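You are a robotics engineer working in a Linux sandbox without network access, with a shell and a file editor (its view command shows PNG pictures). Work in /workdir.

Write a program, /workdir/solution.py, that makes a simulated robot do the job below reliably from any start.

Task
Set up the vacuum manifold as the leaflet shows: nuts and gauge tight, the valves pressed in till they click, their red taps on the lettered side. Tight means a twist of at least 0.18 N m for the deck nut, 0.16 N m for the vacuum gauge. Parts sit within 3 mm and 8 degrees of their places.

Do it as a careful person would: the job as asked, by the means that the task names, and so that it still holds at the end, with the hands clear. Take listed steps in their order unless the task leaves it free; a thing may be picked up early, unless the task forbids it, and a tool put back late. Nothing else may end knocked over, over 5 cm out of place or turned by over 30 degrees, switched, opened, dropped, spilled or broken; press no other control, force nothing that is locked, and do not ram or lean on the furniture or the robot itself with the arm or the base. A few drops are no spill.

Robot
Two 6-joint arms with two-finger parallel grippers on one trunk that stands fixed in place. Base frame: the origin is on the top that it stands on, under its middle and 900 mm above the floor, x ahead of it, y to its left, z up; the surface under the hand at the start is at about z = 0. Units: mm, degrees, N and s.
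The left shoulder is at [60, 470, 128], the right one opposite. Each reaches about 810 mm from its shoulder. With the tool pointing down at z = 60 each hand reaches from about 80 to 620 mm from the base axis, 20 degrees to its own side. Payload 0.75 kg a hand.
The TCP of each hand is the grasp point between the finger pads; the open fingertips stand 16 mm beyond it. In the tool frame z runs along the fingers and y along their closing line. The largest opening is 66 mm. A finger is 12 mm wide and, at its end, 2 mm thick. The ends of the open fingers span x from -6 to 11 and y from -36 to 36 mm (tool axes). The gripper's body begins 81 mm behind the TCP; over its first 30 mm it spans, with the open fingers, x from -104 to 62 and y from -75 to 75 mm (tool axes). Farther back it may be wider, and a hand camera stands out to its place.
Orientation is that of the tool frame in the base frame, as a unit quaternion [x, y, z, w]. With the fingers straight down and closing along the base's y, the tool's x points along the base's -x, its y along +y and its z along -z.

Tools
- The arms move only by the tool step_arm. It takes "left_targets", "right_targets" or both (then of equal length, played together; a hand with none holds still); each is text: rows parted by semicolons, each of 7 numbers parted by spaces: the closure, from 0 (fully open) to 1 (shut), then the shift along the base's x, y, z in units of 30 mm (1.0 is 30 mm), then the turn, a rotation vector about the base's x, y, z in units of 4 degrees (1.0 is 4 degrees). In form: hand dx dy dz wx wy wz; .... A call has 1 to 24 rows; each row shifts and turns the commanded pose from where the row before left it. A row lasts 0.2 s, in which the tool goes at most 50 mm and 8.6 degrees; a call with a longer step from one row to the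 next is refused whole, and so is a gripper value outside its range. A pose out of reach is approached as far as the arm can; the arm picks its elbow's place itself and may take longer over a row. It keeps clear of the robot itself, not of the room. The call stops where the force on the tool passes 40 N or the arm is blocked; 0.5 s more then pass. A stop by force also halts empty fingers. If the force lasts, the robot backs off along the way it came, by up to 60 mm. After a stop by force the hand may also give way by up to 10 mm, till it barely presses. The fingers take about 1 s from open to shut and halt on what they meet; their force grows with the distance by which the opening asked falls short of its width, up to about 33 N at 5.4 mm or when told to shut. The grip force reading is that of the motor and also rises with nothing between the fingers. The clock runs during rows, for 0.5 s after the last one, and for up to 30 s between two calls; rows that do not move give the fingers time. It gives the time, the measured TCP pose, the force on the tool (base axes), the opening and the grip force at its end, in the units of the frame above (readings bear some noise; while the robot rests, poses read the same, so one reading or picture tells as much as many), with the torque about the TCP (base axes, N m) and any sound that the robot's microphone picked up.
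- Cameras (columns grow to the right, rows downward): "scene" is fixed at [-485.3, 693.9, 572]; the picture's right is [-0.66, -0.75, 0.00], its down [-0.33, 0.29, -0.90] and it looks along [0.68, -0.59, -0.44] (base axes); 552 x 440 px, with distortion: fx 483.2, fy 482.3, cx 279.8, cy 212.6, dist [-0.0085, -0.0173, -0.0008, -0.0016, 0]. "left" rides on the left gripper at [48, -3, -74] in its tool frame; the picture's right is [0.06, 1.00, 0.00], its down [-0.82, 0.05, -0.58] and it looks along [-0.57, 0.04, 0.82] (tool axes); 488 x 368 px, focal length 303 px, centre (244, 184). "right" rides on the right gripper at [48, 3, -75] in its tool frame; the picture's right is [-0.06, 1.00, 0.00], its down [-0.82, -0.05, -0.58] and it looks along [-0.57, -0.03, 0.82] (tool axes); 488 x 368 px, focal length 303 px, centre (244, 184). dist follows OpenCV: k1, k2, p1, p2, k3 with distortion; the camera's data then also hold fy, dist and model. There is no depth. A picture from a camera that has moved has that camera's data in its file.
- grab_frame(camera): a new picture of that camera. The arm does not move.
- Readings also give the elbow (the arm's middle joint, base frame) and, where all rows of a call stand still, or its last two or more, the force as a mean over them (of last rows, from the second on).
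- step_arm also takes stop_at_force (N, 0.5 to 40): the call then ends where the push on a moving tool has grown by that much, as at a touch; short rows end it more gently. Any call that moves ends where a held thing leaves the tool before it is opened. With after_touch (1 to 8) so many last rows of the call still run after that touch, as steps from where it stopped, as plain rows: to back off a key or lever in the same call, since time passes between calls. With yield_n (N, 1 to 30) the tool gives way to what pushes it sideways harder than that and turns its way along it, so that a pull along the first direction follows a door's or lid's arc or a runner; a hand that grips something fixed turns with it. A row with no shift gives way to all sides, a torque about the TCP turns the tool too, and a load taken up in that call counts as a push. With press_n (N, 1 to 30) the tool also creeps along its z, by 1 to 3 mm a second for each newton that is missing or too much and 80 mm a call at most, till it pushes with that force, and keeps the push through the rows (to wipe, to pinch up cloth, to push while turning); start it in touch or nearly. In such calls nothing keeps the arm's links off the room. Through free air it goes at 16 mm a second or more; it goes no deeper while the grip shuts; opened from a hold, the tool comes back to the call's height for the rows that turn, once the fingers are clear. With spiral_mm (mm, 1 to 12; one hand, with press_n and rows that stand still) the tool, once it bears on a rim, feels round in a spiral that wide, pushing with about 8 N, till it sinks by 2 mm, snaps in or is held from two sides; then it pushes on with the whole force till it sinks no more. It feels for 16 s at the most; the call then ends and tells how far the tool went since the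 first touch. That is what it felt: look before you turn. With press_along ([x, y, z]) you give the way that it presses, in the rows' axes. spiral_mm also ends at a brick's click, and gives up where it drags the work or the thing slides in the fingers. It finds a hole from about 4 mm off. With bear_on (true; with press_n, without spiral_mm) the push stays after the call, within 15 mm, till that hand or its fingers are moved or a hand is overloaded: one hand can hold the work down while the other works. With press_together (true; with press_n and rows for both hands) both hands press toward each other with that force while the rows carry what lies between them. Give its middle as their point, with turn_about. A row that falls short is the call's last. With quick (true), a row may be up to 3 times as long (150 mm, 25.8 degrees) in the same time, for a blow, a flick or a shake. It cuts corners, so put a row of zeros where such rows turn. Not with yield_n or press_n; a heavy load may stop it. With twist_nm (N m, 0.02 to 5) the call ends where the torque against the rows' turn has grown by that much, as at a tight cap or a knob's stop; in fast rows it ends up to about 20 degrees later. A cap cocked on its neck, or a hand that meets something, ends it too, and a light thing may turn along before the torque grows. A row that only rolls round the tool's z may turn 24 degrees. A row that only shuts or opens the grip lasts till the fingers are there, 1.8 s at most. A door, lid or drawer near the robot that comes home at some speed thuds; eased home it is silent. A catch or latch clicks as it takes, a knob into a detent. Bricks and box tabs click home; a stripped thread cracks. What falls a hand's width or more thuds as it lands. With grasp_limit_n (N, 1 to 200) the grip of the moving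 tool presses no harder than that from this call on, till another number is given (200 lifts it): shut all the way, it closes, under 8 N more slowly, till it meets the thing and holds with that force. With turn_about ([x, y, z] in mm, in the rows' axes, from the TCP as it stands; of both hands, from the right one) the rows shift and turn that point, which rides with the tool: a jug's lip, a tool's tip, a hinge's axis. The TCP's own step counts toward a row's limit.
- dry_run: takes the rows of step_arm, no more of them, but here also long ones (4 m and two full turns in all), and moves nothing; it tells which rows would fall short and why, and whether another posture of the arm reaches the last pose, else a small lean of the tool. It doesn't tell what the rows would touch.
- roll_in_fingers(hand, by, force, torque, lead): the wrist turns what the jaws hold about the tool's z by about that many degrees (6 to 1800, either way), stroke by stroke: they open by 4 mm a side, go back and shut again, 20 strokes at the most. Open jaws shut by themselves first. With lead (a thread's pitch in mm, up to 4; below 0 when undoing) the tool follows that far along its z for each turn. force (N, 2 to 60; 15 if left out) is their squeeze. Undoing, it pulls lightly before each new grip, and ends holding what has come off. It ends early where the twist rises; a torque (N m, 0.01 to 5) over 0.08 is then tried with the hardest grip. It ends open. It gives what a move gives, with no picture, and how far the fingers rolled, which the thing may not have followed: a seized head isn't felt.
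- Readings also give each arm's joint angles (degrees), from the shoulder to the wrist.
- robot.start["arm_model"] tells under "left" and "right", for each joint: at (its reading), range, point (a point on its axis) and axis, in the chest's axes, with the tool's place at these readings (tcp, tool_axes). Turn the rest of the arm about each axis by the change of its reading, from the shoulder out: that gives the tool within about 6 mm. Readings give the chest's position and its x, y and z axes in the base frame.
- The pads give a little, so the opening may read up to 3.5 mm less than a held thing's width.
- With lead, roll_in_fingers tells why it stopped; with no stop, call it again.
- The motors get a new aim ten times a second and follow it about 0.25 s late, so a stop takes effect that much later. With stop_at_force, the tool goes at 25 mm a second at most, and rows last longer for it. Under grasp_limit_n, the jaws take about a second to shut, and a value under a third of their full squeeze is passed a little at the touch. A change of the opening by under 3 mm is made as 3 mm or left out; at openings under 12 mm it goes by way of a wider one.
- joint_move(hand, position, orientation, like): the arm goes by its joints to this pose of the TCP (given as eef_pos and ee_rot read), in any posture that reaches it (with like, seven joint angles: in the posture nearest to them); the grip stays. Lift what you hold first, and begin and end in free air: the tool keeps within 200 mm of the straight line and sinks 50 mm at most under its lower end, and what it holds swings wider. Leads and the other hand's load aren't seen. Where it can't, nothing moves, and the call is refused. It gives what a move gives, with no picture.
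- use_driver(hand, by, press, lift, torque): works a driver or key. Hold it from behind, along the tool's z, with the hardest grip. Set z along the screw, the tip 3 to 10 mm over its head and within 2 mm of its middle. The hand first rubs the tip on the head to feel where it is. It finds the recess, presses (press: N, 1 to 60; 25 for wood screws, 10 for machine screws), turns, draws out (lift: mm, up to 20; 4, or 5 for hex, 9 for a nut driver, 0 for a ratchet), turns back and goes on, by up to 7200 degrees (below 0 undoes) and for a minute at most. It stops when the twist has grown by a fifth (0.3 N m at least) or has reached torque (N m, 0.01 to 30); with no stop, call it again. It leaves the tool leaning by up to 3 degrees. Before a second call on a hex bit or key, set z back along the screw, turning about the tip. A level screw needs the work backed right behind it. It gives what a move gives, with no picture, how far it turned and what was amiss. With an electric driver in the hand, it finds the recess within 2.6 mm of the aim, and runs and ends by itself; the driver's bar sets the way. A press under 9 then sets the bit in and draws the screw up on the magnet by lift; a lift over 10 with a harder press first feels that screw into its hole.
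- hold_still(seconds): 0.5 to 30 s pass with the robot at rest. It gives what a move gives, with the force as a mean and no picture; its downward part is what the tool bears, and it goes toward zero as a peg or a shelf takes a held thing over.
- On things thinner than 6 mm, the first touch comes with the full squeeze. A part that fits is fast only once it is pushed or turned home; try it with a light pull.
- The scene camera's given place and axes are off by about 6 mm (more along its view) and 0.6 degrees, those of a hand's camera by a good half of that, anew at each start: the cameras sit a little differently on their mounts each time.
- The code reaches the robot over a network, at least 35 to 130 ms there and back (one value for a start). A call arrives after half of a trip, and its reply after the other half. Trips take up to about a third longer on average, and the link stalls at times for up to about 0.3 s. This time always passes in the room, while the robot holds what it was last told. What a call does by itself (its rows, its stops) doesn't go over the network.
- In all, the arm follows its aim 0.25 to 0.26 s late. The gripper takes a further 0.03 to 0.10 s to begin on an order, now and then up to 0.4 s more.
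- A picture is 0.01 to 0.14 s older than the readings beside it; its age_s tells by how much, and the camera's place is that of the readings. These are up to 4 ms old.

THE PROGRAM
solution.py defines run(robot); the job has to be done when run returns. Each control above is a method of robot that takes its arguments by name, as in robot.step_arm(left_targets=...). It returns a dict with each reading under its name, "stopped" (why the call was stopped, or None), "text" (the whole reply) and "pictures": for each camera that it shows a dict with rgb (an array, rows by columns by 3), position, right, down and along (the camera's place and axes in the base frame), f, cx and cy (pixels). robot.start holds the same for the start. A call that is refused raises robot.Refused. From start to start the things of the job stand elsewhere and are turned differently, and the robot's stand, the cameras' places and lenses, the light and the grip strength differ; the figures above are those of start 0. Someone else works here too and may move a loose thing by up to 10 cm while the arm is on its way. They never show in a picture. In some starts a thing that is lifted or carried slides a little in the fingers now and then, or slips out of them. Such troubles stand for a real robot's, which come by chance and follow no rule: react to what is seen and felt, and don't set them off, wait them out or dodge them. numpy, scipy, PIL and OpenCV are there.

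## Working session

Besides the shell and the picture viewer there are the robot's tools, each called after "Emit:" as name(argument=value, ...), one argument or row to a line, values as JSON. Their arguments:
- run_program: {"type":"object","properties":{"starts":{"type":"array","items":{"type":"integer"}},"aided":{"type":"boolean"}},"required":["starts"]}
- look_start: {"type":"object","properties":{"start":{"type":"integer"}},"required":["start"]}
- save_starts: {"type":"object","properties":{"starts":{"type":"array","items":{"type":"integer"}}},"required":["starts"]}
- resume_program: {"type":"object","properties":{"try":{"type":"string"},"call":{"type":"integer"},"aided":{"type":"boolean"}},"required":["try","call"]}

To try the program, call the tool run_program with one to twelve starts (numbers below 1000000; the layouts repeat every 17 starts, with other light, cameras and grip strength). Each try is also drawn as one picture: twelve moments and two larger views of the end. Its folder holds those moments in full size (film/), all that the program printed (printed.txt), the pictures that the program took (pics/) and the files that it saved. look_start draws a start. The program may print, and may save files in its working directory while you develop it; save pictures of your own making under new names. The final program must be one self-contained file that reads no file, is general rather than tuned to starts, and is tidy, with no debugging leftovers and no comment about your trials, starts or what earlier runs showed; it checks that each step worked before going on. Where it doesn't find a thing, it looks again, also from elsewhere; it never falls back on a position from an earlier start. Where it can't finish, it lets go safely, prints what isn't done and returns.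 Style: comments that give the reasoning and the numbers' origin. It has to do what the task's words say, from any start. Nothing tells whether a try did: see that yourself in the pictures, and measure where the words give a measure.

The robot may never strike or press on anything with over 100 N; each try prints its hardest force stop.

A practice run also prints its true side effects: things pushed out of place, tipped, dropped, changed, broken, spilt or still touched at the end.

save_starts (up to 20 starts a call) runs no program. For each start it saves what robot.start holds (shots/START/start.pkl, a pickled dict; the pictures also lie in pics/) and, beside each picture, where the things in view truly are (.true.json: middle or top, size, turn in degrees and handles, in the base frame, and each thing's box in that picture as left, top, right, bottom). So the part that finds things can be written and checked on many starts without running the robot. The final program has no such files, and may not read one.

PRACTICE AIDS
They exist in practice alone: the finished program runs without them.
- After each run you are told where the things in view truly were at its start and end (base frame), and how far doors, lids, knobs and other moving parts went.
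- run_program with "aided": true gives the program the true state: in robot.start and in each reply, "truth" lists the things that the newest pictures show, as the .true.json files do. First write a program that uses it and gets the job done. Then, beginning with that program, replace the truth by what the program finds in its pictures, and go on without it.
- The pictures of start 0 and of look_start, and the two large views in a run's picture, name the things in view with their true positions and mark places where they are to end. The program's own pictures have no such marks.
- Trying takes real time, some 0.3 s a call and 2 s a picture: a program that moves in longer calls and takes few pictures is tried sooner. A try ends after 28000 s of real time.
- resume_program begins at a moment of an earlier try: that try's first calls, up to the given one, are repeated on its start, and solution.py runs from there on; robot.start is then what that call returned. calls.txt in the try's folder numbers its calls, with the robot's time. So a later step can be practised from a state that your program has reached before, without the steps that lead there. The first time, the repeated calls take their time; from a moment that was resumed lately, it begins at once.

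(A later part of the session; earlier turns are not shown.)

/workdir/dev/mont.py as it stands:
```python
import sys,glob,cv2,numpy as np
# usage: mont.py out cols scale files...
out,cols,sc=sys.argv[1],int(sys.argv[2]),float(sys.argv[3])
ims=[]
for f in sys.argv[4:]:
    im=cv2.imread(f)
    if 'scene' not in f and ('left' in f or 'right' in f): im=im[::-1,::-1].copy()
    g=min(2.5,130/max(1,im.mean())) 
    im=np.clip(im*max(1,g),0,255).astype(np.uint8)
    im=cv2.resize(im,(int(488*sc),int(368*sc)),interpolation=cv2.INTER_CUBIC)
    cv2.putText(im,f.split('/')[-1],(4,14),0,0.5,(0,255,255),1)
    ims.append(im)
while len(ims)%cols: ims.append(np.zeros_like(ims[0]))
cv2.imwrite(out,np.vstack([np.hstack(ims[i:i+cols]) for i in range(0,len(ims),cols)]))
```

Emit:
run_program(
  starts=[0],
  aided=true,
)

```text
start 0: the program ran to its end; ended at 79 s after 62 calls; force stops 0; side effects: none; picture: runs/004_start0/film.png
truly, at the start (base frame, mm): manifold base middle [272.0, 159.0, 42.0], turned -104.0 degrees; waste trough middle [259.0, -90.0, 22.0], turned 28.0 degrees; manifold deck middle [290.0, 379.0, 6.0], turned -1.0 degrees; spin column middle [211.0, 528.0, 26.0], turned -97.0 degrees; column funnel middle [152.0, -205.0, 34.0], turned -92.0 degrees; spin column middle [255.0, 522.0, 26.0], turned -97.0 degrees; column funnel middle [197.0, -206.0, 34.0], turned -92.0 degrees; spin column middle [300.0, 517.0, 26.0], turned -97.0 degrees; column funnel middle [242.0, -207.0, 34.0], turned -92.0 degrees; spin column middle [345.0, 512.0, 26.0], turned -97.0 degrees; column funnel middle [287.0, -209.0, 34.0], turned -92.0 degrees; deck nut middle [96.0, -242.0, 8.0], turned -82.0 degrees; deck nut middle [226.0, -322.0, 8.0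], turned -101.0 degrees; vacuum gauge middle [342.0, -308.0, 18.0], turned -58.0 degrees; luer valve middle [202.0, 483.0, 29.0], turned -97.0 degrees; luer valve middle [247.0, 478.0, 29.0], turned -97.0 degrees
truly, at the end (base frame, mm): manifold base middle [272.0, 159.0, 42.0], turned -104.0 degrees; waste trough middle [259.0, -90.0, 22.0], turned 28.0 degrees; manifold deck middle [290.0, 379.0, 6.0], turned -1.0 degrees; spin column middle [211.0, 528.0, 26.0], turned -97.0 degrees; column funnel middle [152.0, -205.0, 34.0], turned -92.0 degrees; spin column middle [255.0, 522.0, 26.0], turned -97.0 degrees; column funnel middle [197.0, -206.0, 34.0], turned -92.0 degrees; spin column middle [300.0, 517.0, 26.0], turned -97.0 degrees; column funnel middle [242.0, -207.0, 34.0], turned -92.0 degrees; spin column middle [345.0, 512.0, 26.0], turned -97.0 degrees; column funnel middle [287.0, -209.0, 34.0], turned -92.0 degrees; deck nut middle [96.0, -242.0, 8.0], turned -82.0 degrees; deck nut middle [226.0, -322.0, 8.0], turned -101.0 degrees; vacuum gauge middle [342.0, -308.0, 18.0], turned -58.0 degrees; luer valve middle [202.0, 483.0, 29.0], turned -97.0 degrees; luer valve middle [247.0, 478.0, 29.0], turned -97.0 degrees
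-> [230.5, 265.5, 113.9] [-0.3  0.2  0.4] [0.2, -7.7, 0.5] 66.0 15.7 None
left [280. 250. 170.] -> [276.3, 253.1, 174.2] [0.3 0.7 0.2] [-5.4, 4.5, -3.2] 66.0 17.7 None
left [272.  208.4 227.1] -> [269.8, 211.5, 230.7] [ 0.1 -1.2 -0.6] [-4.8, 6.2, -5.0] 66.0 21.1 None
left [244.3 379.  169.8] -> [245.5, 377.7, 174.8] [ 0.2 -0.5  0.5] [6.1, -3.8, 2.5] 66.0 24.6 None
left [290.  424.7 169.8] -> [287.0, 425.3, 172.7] [ 0.4 -1.5 -0.3] [-6.1, 0.9, -4.2] 66.0 28.2 None
left [290.  394.7  95.6] -> [288.9, 397.4, 104.0] [ 0.3 -0.8 -0.3] [0.9, 1.2, 4.6] 66.0 29.9 None
left [240.6 495.  160. ] -> [239.4, 494.3, 161.3] [ 1.  -0.9  0.5] [1.2, -1.2, -4.9] 66.0 33.5 None
left [241.8 495.   95.1] -> [240.3, 495.2, 105.4] [0.6 0.8 0.1] [-0.5, 0.0, 5.0] 66.0 35.0 None
left [300.  510.7 113.6] -> [297.3, 510.9, 117.9] [ 0.9 -1.4 -0.1] [-8.0, -2.6, -3.5] 66.0 38.6 None
left [300.  479.3 113.6] -> [298.6, 481.5, 116.6] [-0.6 -0.5  0.2] [2.8, 1.3, -2.8] 66.0 45.5 None
left [300.  419.2  89.5] -> [297.4, 423.5, 95.4] [-0.5  0.5  0.4] [-4.7, 4.2, -0.9] 66.0 47.6 None
left [280. 450. 200.] -> [279.0, 450.7, 203.2] [0.5 0.1 0. ] [-4.3, -0.8, -5.1] 66.0 51.1 None
right [ 225.3 -107.9  169.3] -> [225.3, -112.8, 176.1] [-0.3 -0.4  0.3] [-3.6, -8.3, -2.6] 66.0 53.4 None
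right [ 271.6 -113.8  141.4] -> [269.3, -118.5, 146.9] [ 0.8 -2.   0.1] [-4.9, -7.1, -2.8] 66.0 56.9 None
right [ 220.  -232.9  151.4] -> [220.1, -233.7, 154.0] [ 0.4 -1.9 -0.2] [3.8, 6.3, 1.0] 66.0 59.1 None
right [ 220.  -261.4  104.6] -> [219.9, -263.4, 112.0] [-0.  -2.2 -0.7] [6.1, 4.2, 1.0] 66.0 61.0 None
right [ 333.8 -308.    90.1] -> [329.7, -312.2, 97.9] [-0.7  0.3 -0.1] [-7.1, -3.6, -2.1] 66.0 64.8 None
right [ 298.  -308.    73.6] -> [296.9, -312.5, 79.7] [-0.2 -0.1 -0.2] [4.6, 6.9, -0.2] 66.0 66.7 None
right [ 225.7 -322.6   56.5] -> [223.1, -328.1, 64.5] [-0.8 -0.6  0.3] [-5.9, -3.6, -2.2] 66.0 69.7 None
right [ 210.1 -349.5   56.1] -> [210.1, -352.6, 66.8] [-0.6 -1.  -0.6] [6.6, 4.4, -0.5] 66.0 71.6 None
right [ 280. -250.  200.] -> [276.8, -256.1, 205.6] [-0.5  0.6 -0.2] [-3.7, -5.4, -4.1] 66.0 74.4 None
right [ 280. -250.  200.] -> [276.9, -255.2, 205.8] [-0.3  0.3  0.3] [-5.5, -6.1, -4.9] 44.0 75.6 None
right [ 280. -250.  200.] -> [277.0, -255.0, 206.0] [-0.3  0.3  0.2] [-3.8, -4.3, -2.8] 26.0 76.8 None
right [ 280. -250.  200.] -> [277.1, -254.9, 206.1] [-0.3  0.3  0.2] [-0.2, -0.4, 0.7] 12.0 77.9 None
right [ 280. -250.  200.] -> [277.2, -254.8, 206.1] [-0.3  0.3  0.2] [-0.5, 0.3, 1.1] 0.0 79.0 None
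```

```bash
cd /workdir; P=($(ls runs/004_start0/pics/*_left.png runs/004_start0/pics/*_right.png | sort | grep -v 000_)); echo ${#P[@]}; python3 dev/mont.py dev/m.png 3 1.3 ${P[@]:0:9};  python3 dev/mont.py dev/m1.png 3 1.3 ${P[@]:9:9}; python3 dev/mont.py dev/m2.png 4 1.0 ${P[@]:18:12}
```

```text
28
```

View /workdir/dev/m.png

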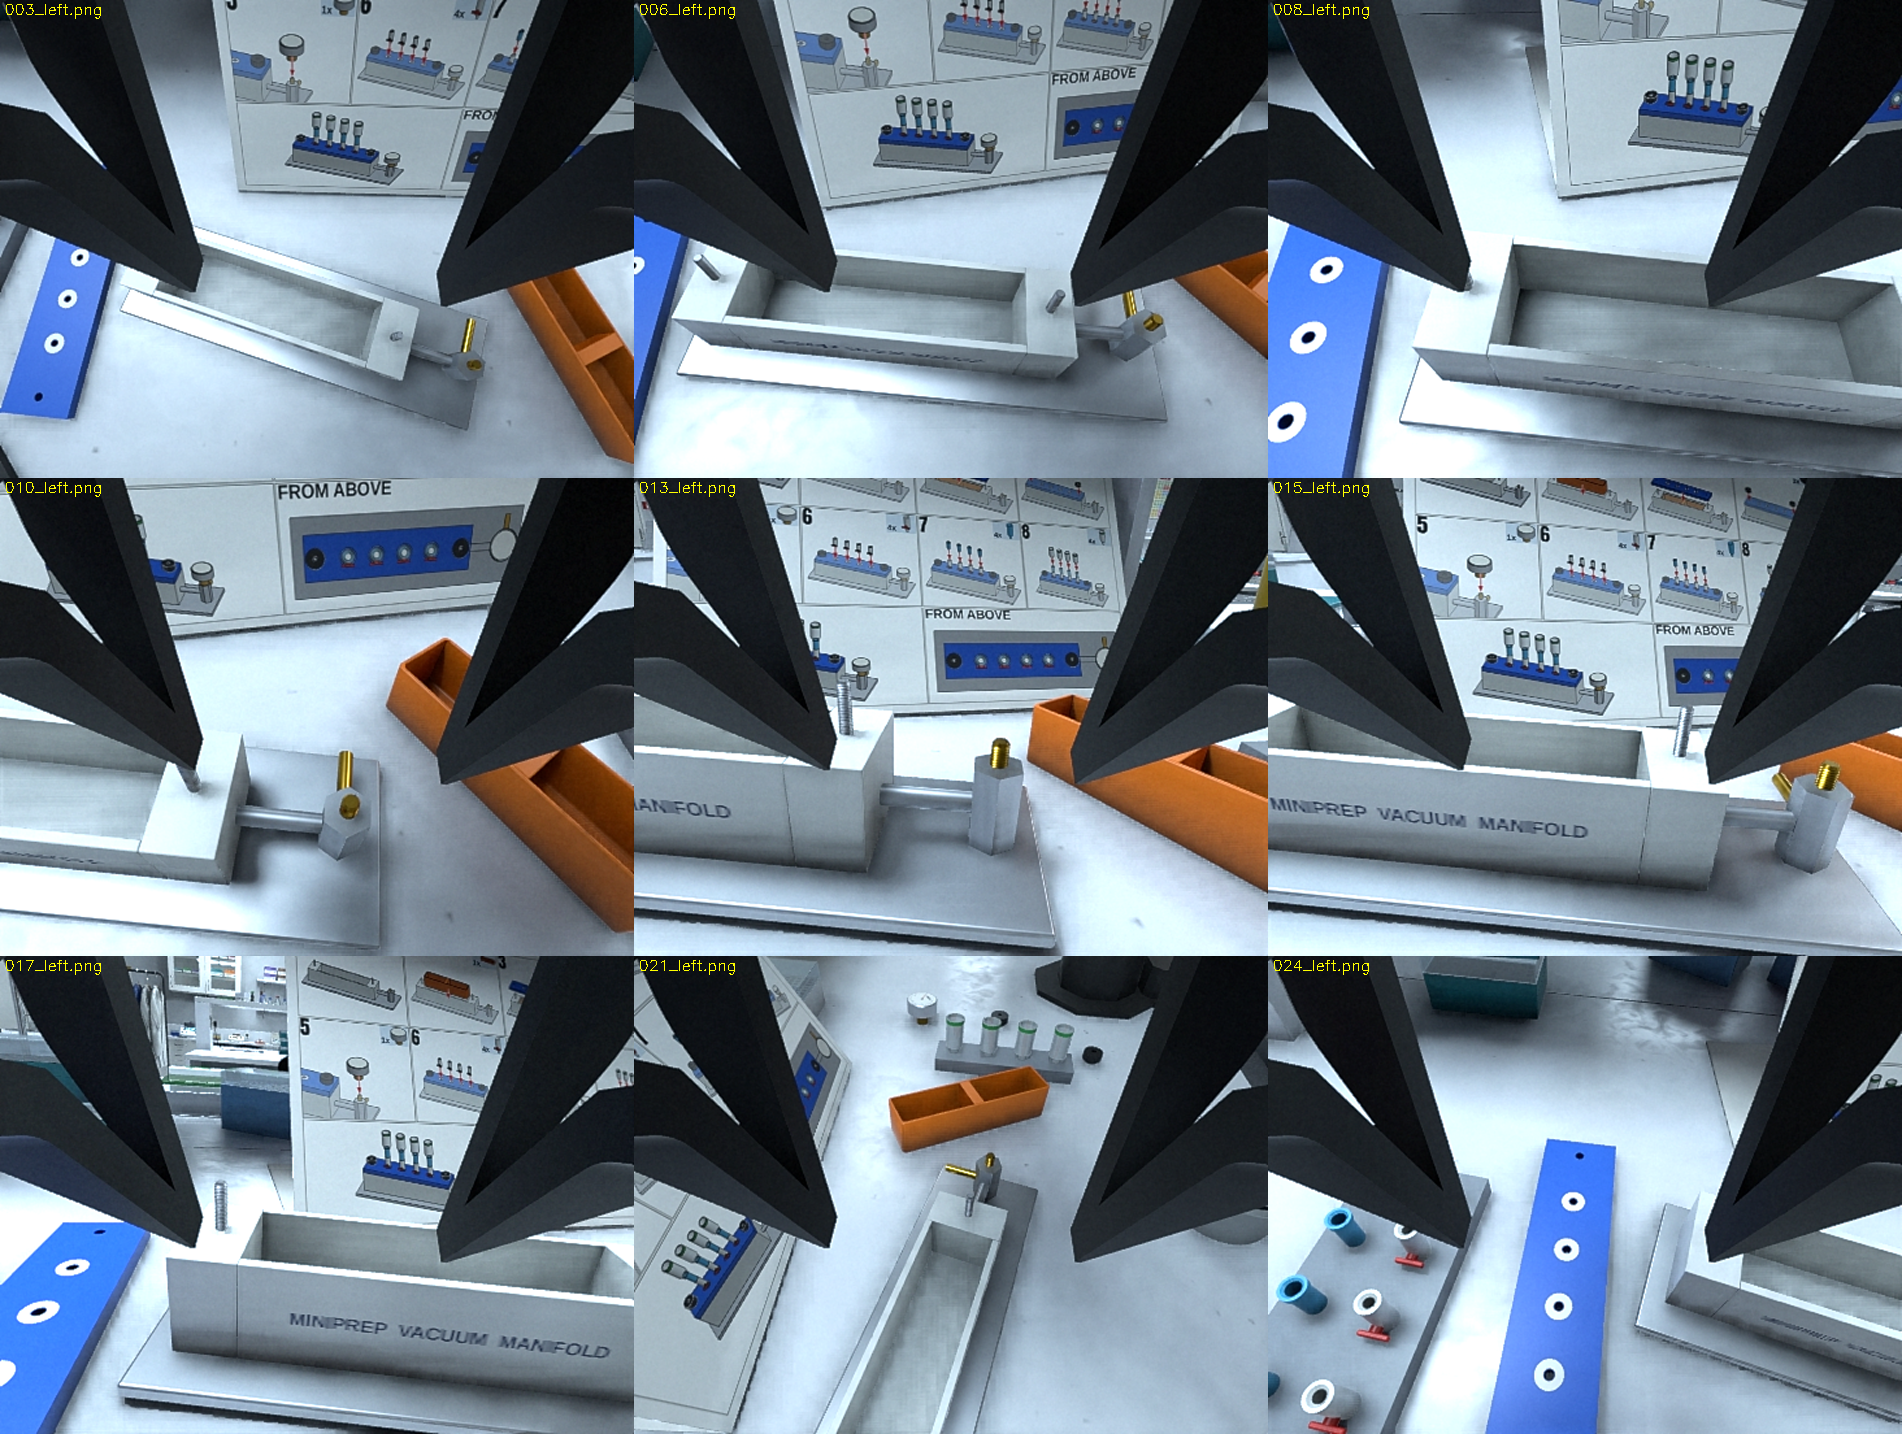

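View /workdir/dev/m1.png

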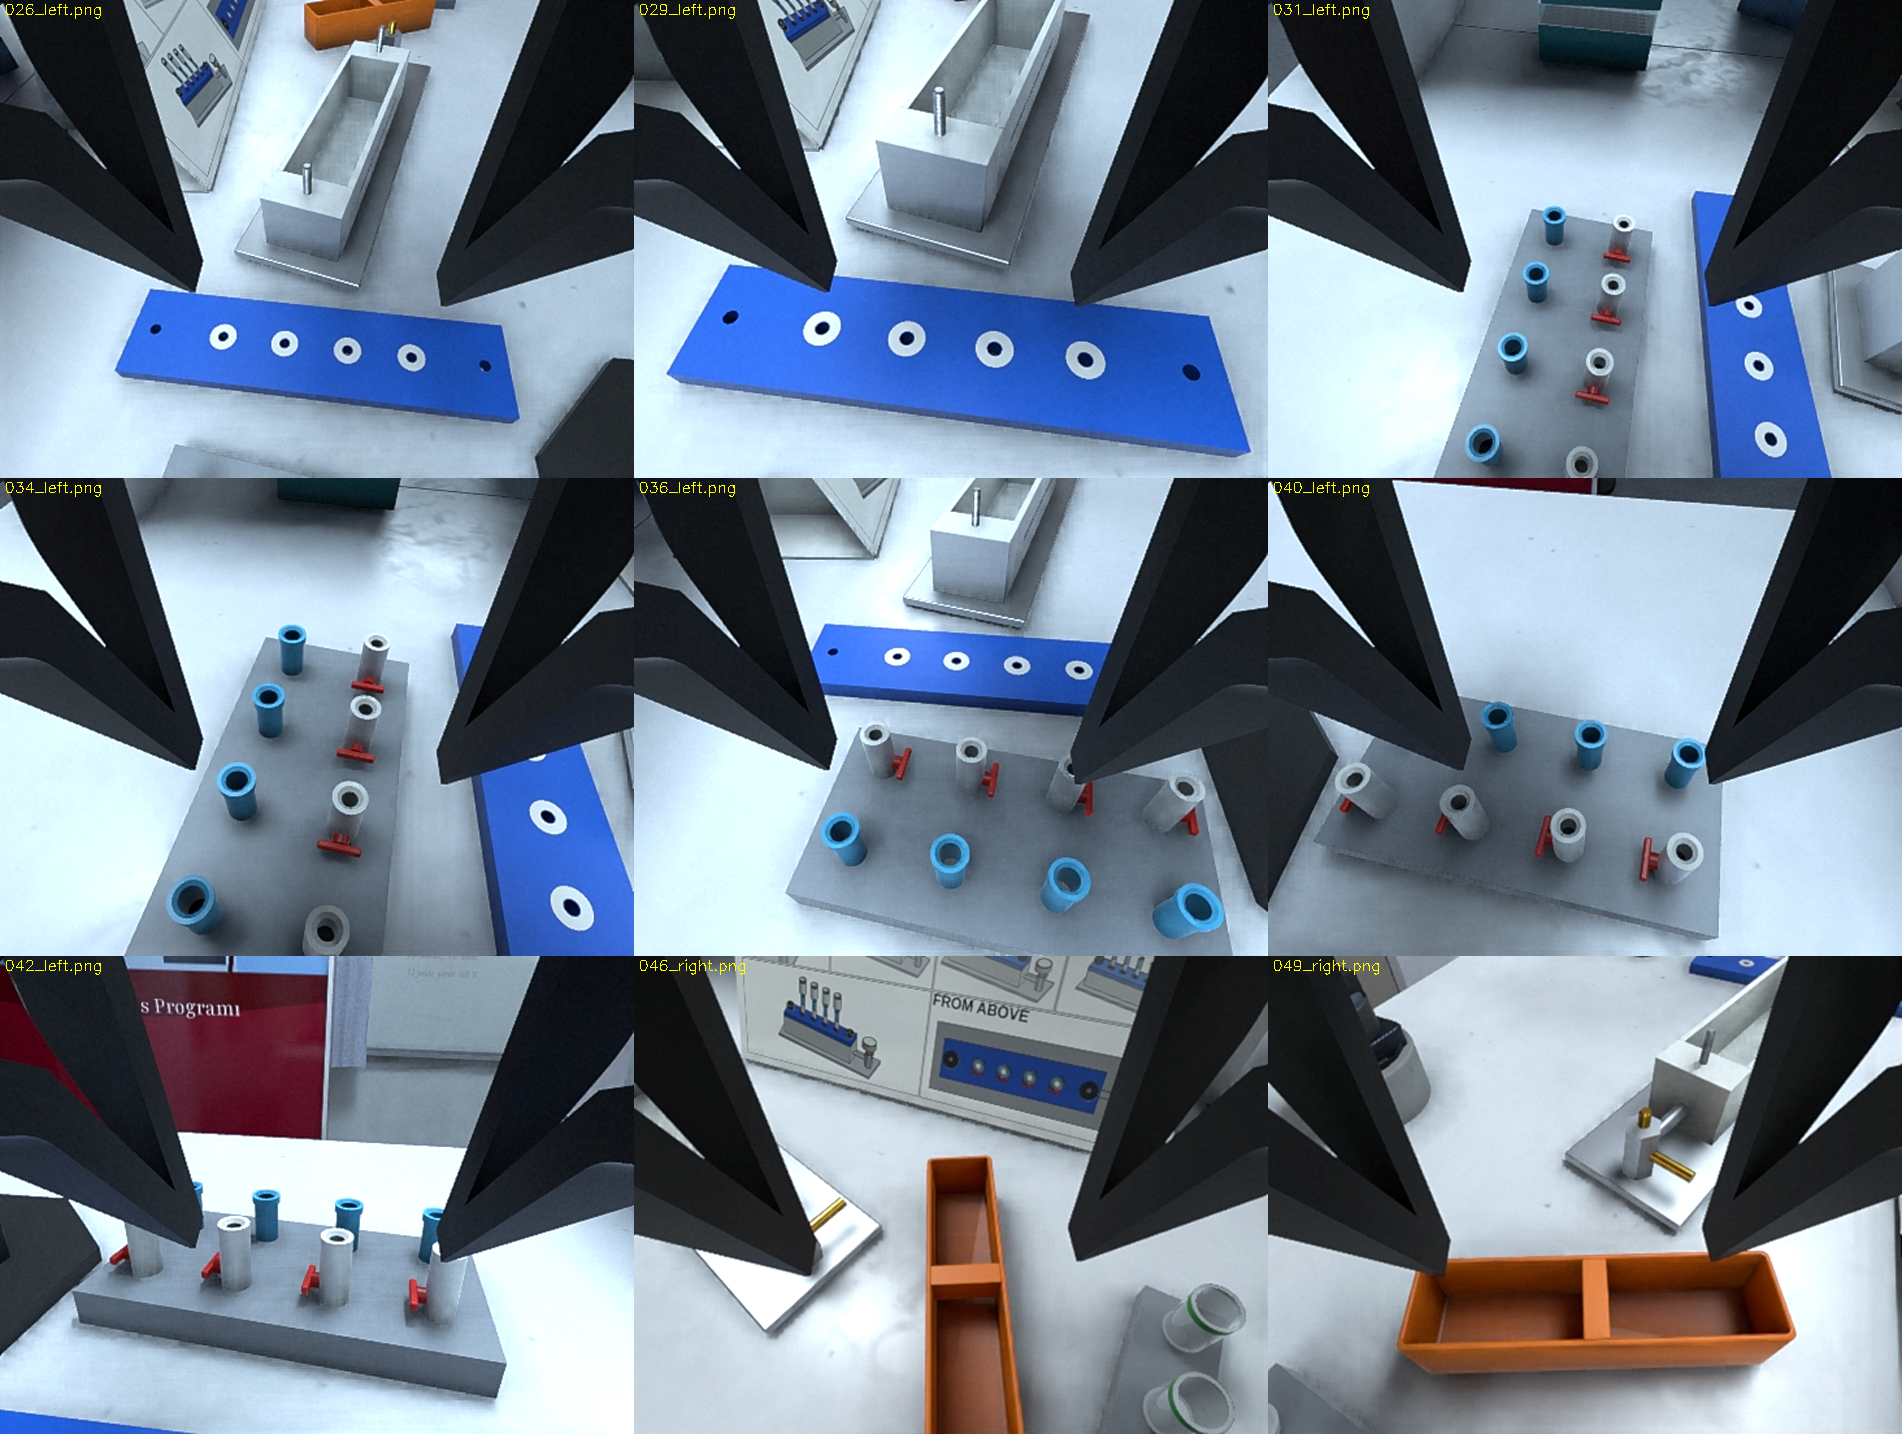

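View /workdir/dev/m2.png

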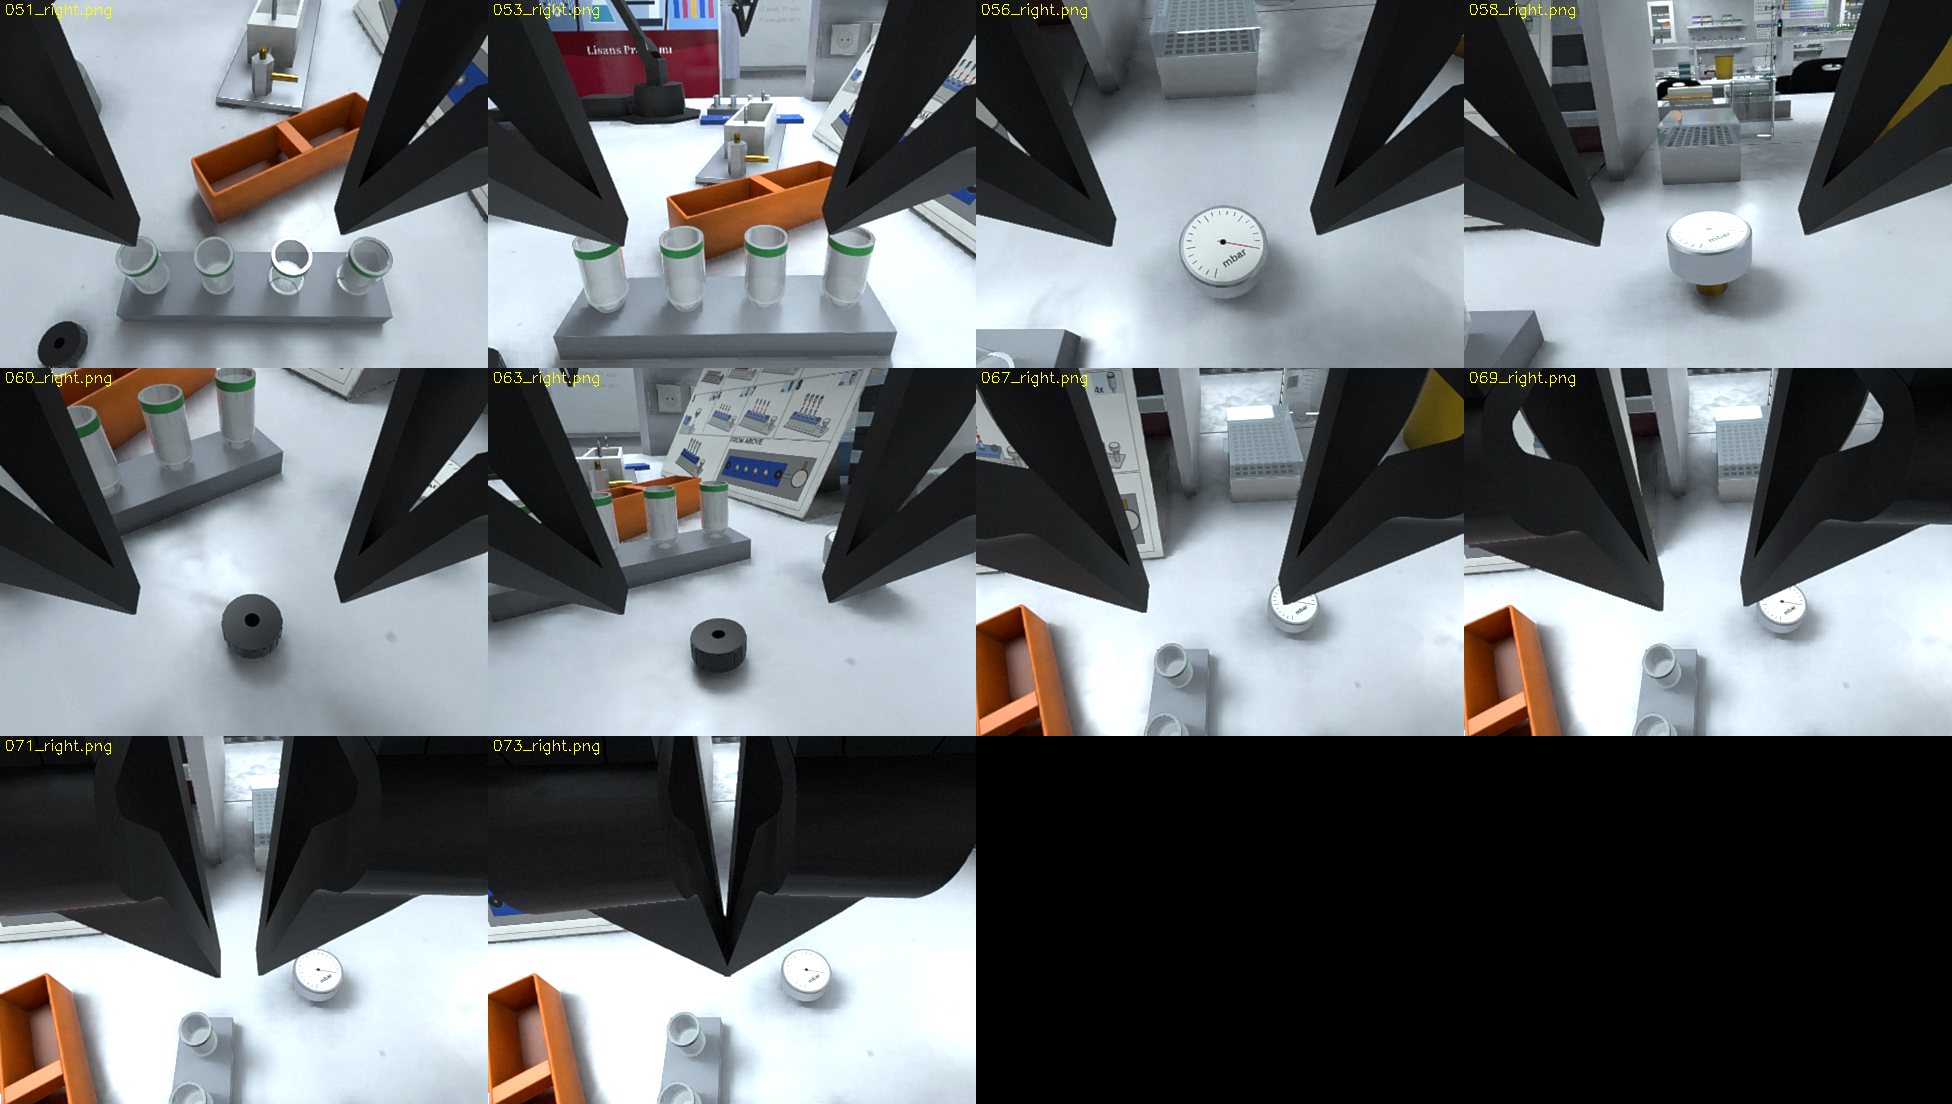

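```bash
cd /workdir; cat > dev/k1.py <<'E'
import pickle,numpy as np
from scipy.spatial.transform import Rotation as Rot
from scipy.optimize import least_squares
np.set_printoptions(precision=2,suppress=True,linewidth=170)
log=pickle.load(open('runs/004_start0/log.pkl','rb'))
st=log[0][3]
def fk(m,q):
    R=np.eye(3);t=np.zeros(3)
    for a,p,q0,qi in zip(m['axis'],m['point'],m['at'],q):
        a=np.array(a)
        if not a.any(): continue
        Ri=Rot.from_rotvec(a/np.linalg.norm(a)*np.radians(qi-q0)).as_matrix()
        t=t+R@(np.array(p)-Ri@p); R=R@Ri
    return R@m['tcp']+t+[0,0,127.9], R@np.array(m['tool_axes']).T
for k,h,c,r in log[1:]:
    if k=='go':
        m=st['arm_model'][h]; q=np.array(r[h+'_joint angles'])
        p,R=fk(m,q)
        def res(x):
            qq=q.copy(); qq[[0,1,3,4,5,6]]+=x
            p,R=fk(m,qq); return np.r_[p-c[0],200*Rot.from_matrix(R@Rot.from_quat(c[1]).as_matrix().T).as_rotvec()]
        x=least_squares(res,np.zeros(6)).x
        print(h[0],q,'fk err',p-r[h+'_eef_pos'],'cmd-q',x)
for k,h,c,r in log[1:8]:
    if k=='shot':
        p=r['pictures'][h]; R=Rot.from_quat(c[h+'_ee_rot']).as_matrix()
        print(R.T@(p['position']-c[h+'_eef_pos']), np.round(R.T@p['right'],4),np.round(R.T@p['down'],4),np.round(R.T@p['along'],4))
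print(r.keys(), [x for x in log if x[0]=='shot'][9][3]['truth'])
E
python3 dev/k1.py | cut -c1-1500
```

```text
r [ 45.   -8.6   0.  100.9   0.   88.1  45.2] fk err [0.27 0.03 0.23] cmd-q [-0.01 -0.47  0.82  0.04 -0.72 -0.25]
l [ 51.2  11.    0.   66.3  12.4 113.2  55.4] fk err [-0.47  0.04 -0.1 ] cmd-q [-0.08 -1.46  0.16  0.29 -0.13 -0.26]
l [60.6 -2.   0.  97.1  0.5 85.7 46.6] fk err [-0.34 -0.41 -0.02] cmd-q [ 0.18 -0.84  0.14 -0.47 -0.07  0.14]
l [ 44.5  -6.4   0.  115.8   0.5  71.3  30.3] fk err [ 0.08 -0.06 -0.13] cmd-q [ 0.32 -0.19  0.   -0.48 -0.47  0.47]
l [67.  20.6  0.  79.3  0.3 79.7 52.8] fk err [-0.14  0.17 -0.2 ] cmd-q [ 0.32  1.29 -1.6  -0.26  0.73  0.47]
l [ 86.9  13.1   0.  105.  -39.7  58.6  92.7] fk err [ 0.33 -0.18  0.21] cmd-q [ 0.16 -1.11 -0.07 -0.21  0.07  0.37]
l [ 83.7  -2.2   0.  124.4 -42.4  53.3  93.6] fk err [-0.44  0.03 -0.12] cmd-q [-0.39 -0.72  0.16  0.22 -0.34  0.24]
l [ 71.6 -25.4   0.  144.9 -41.   47.9  81.9] fk err [-0.01  0.14 -0.39] cmd-q [-0.24  0.73  0.26 -0.29 -0.92  0.98]
l [ 45.2  -9.5   0.  111.   -0.2  77.8  45.1] fk err [-0.37  0.5  -0.05] cmd-q [-0.21  1.64 -0.91  0.23  0.   -0.16]
l [ 50.3  -4.6   0.   94.9   1.   90.4 -39.1] fk err [ 0.22  0.11 -0.19] cmd-q [ 0.7   0.28  0.34 -1.03 -1.28  0.06]
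l [ 26.1 -27.9   0.  126.8   0.4  81.5  25.5] fk err [ 0.09 -0.1   0.04] cmd-q [ 0.17 -0.44  1.28 -0.38 -1.2   0.72]
l [ 10.6 -22.2   0.  123.    0.7  80.7 -79.4] fk err [-0.04 -0.23 -0.33] cmd-q [ 0.59 -0.32  0.74 -0.75 -1.91  0.56]
l [ 17.1 -16.6   0.  132.    0.7  65.3 -73. ] fk err [-0.11 -0.1   0.1 ] cmd-q [ 1.07  0.74  1.13 -0.75 -2.56  1.15]
l [ -8.6 -32.4   0.  132.4   0.8  81.1  -9.2] fk err [0.2  0.12 0.12] cmd-q [ 0.74 -0.51  0.58 -0.81 -1.13  1.3 ]
l [ -8.7 -30.    0.  142.1   0.8  67.3  -9.2] fk err [-0.28 -0.21 -0.41] cmd-q [ 0.89  1.91  0.8  -0.81 -2.06  1.35]
l [ -10.3  -17.     0.   129.5    0.7   69.1 -100.5] fk err [ 0.17 -0.08 -0.07] cmd-q [ 0.71 -0.27  1.09 -0.75 -2.43  0.89]
l [ -2.3 -18.1   0.  130.7  -0.6  67.8  87.8] fk err [0.15 0.06 0.02] cmd-q [ 0.05  0.21  0.44  0.65 -1.04 -0.11]
l [ 34.7  -3.5   0.  128.8 -29.6  78.1 136.7] fk err [-0.4  -0.18 -0.23] cmd-q [-0.15  1.47 -0.69  0.67 -0.81  0.23]
l [  4.6 -26.4   0.  120.3   0.5  86.    4.5] fk err [-0.16 -0.   -0.16] cmd-q [ 0.6   0.39  0.3  -0.5  -0.54  0.66]
r [64.9  7.2  0.  91.   0.5 81.8 37.2] fk err [ 0.2  -0.03 -0.48] cmd-q [ 0.56  1.03 -0.14 -0.47 -0.86  0.21]
r [ 58.6  12.2   0.   89.8   1.2  79.8 -59.6] fk err [ 0.14 -0.46 -0.26] cmd-q [ 0.7   0.1   0.85 -1.24 -2.73  0.86]
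r [ 55.  -11.    0.  116.5   1.2  75.9 -35.5] fk err [ 0.27 -0.18  0.02] cmd-q [ 1.   -0.64  1.14 -1.22 -1.86  1.46]
r [ 32.6 -23.7   0.  141.9  34.1  51.8 -76.6] fk err [-0.35 -0.08 -0.05] cmd-q [ 1.63 -0.16  1.7  -0.13 -4.15  0.29]
r [ 30.1  -3.4   0.  119.8   0.5  63.   29.7] fk err [-0.1   0.19 -0.02] cmd-q [ 0.51  2.08 -0.78 -0.47 -0.67  0.85]
r [ 51.9 -17.8   0.  146.6 -47.   37.6  86.6] fk err [-0.06 -0.05  0.29] cmd-q [ 0.79  2.13 -0.22 -2.09 -0.53  3.08]
r [ 40.  -17.3   0.  141.4   1.3  56.  -20.5] fk err [-0.27 -0.37 -0.26] cmd-q [ 1.67  2.25 -0.21 -1.31 -2.09  2.14]
r [ 15.2 -40.3   0.  161.6  33.2  42.4 -66.9] fk err [-0.46 -0.3  -0.27] cmd-q [ 3.59  1.61  1.66  0.14 -5.62  1.88]
r [ 44.6 -10.6   0.  106.1   0.   83.8  44.3] fk err [ 0.02 -0.22 -0.27] cmd-q [ 0.39  1.83 -0.86  0.04 -0.24  0.64]
r [ 44.7 -10.3   0.  105.7   0.   84.1  45. ] fk err [ 0.23 -0.07  0.02] cmd-q [ 0.29  1.53 -0.46  0.04 -0.54 -0.06]
r [ 44.7 -10.3   0.  105.7   0.   84.1  45. ] fk err [ 0.13 -0.27 -0.18] cmd-q [ 0.29  1.53 -0.46  0.04 -0.54 -0.06]
r [ 44.7 -10.3   0.  105.7   0.   84.1  45. ] fk err [ 0.03 -0.37 -0.28] cmd-q [ 0.29  1.53 -0.46  0.04 -0.54 -0.06]
r [ 44.7 -10.3   0.  105.7   0.   84.1  45. ] fk err [-0.07 -0.47 -0.28] cmd-q [ 0.29  1.53 -0.46  0.04 -0.54 -0.06]
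[ 48.52  -3.02 -73.69] [ 0.06  1.   -0.  ] [-0.82  0.05 -0.58] [-0.57  0.04  0.82]
[ 48.15  -3.4  -73.92] [ 0.06  1.   -0.  ] [-0.82  0.05 -0.57] [-0.57  0.03  0.82]
[ 48.41  -3.14 -73.92] [0.06 1.   0.  ] [-0.82  0.05 -0.58] [-0.57  0.03  0.82]
dict_keys(['stopped', 'text', 'taken', 'truth', 'pictures']) [{'name': 'manifold base', 'centre': [272.0, 159.0, 42.0], 'size': [330.0, 100.0, 84.0], 'yaw': -104.0, 'tilt': 0, 'foot_top_z': [0.0, 84.0]}, {'name': 'waste trough', 'centre': [259.0, -90.0, 22.0], 'size': [177.0, 45.0, 43.0], 'yaw': 28.0, 'tilt': 0, 'foot_top_z': [0.0, 43.0]}, {'name': 'manifold deck', 'centre': [290.0, 379.0, 6.0], 'size': [240.0, 58.0, 12.0], 'yaw': -1.0, 'tilt': 0, 'foot_top_z': [0.0, 12.0]}, {'name': 'spin column', 'centre': [211.0, 528.0, 26.0], 'size': [15.0, 15.0, 36.0], 'yaw': -97.0, 'tilt': 0, 'foot_top_z': [8.0, 44.0]}, {'name': 'column funnel', 'centre': [152.0, -205.0, 34.0], 'size': [23.0, 23.0, 58.0], 'yaw': -92.0, 'tilt': 0, 'foot_top_z': [5.0, 63.0]}, {'name': 'spin column', 'centre': [255.0, 522.0, 26.0], 'size': [15.0, 15.0, 36.0], 'yaw': -97.0, 'tilt': 0, 'foot_top_z': [8.0, 44.0]}, {'name': 'column funnel', 'centre': [197.0, -206.0, 34.0], 'size': [23.0, 23.0, 58.0], 'yaw': -92.0, 'tilt': 0, 'foot_top_z': [5.0, 63.0]}, {'name': 'spin column', 'centre': [300.0, 517.0, 26.0], 'size': [15.0, 15.0, 36.0], 'yaw': -97.0, 'tilt': 0, 'foot_top_z': [8.0, 44.0]}, {'name': 'column funnel', 'centre': [242.0, -207.0, 34.0], 'size': [23.0, 23.0, 58.0], 'yaw': -92.0, 'tilt': 0, 'foot_top_z': [5.0, 63.0]}, {'name': 'spin column', 'centre': [345.0, 512.0, 26.0], 'size': [15.0, 15.0, 36.0], 'yaw': -97.0, 'tilt': 0, 'foot_top_z': [8.0, 44.0]}, {'name': 'column funnel', 'centre': [287.0, -209.0, 
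```

```bash
cd /workdir; cat > dev/vis0.py <<'E'
import numpy as np, cv2
from scipy.spatial.transform import Rotation as Rot
def pose(R=None,t=(0,0,0)):
    T=np.eye(4); T[:3,3]=t
    if R is not None: T[:3,:3]=R
    return T
def inv(T): return pose(T[:3,:3].T,-T[:3,:3].T@T[:3,3])
def flat(x,y,z=0,yaw=0): return pose(Rot.from_euler('z',yaw,degrees=True).as_matrix(),(x,y,z))
def exp(v): return pose(Rot.from_rotvec(v[3:]).as_matrix(),v[:3])
def log(T): return np.r_[T[:3,3],Rot.from_matrix(T[:3,:3]).as_rotvec()]
def app(T,P): return np.asarray(P,float)@T[:3,:3].T+T[:3,3]
def campose(p):
    R=np.array([p['right'],p['down'],p['along']]).T
    return pose(Rot.from_matrix(R).as_matrix(),p['position'])
def proj(P,f=302.6): return P[...,:2]/P[...,2:]*f+[243.5,183.5]
E
cat > dev/zoom.py <<'E'
import sys,cv2,numpy as np
# zoom.py out file x0 y0 x1 y1 scale ... (raw pixel coords, unflipped), grid ticks
out=sys.argv[1]; a=sys.argv[2:]; ims=[]
for i in range(0,len(a),6):
    im=cv2.imread(a[i]); x0,y0,x1,y1,s=map(int,a[i+1:i+6])
    c=im[y0:y1,x0:x1].astype(float); c=np.clip(c*250/np.percentile(c,99.5),0,255).astype(np.uint8)
    c=cv2.resize(c,None,fx=s,fy=s,interpolation=cv2.INTER_CUBIC)
    for x in range((x0+19)//20*20,x1,20): cv2.line(c,(int((x-x0+.5)*s),0),(int((x-x0+.5)*s),8),(0,255,255)); cv2.putText(c,str(x),(int((x-x0)*s)-10,20),0,.4,(0,0,255))
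    for y in range((y0+19)//20*20,y1,20): cv2.line(c,(0,int((y-y0+.5)*s)),(8,int((y-y0+.5)*s)),(0,255,255)); cv2.putText(c,str(y),(10,int((y-y0)*s)+5),0,.4,(0,0,255))
    ims.append(c)
H=max(i.shape[0] for i in ims)
cv2.imwrite(out,np.hstack([np.pad(i,((0,H-i.shape[0]),(0,0),(0,0))) for i in ims]))
E
P=runs/004_start0/pics; python3 dev/zoom.py dev/m.png $P/042_left.png 130 70 330 200 5 $P/034_left.png 170 20 360 180 5; python3 dev/zoom.py dev/m1.png $P/053_right.png 170 30 320 160 5 $P/058_right.png 190 60 300 170 5  $P/063_right.png 215 50 300 130 6
```

```text
(no output)
```

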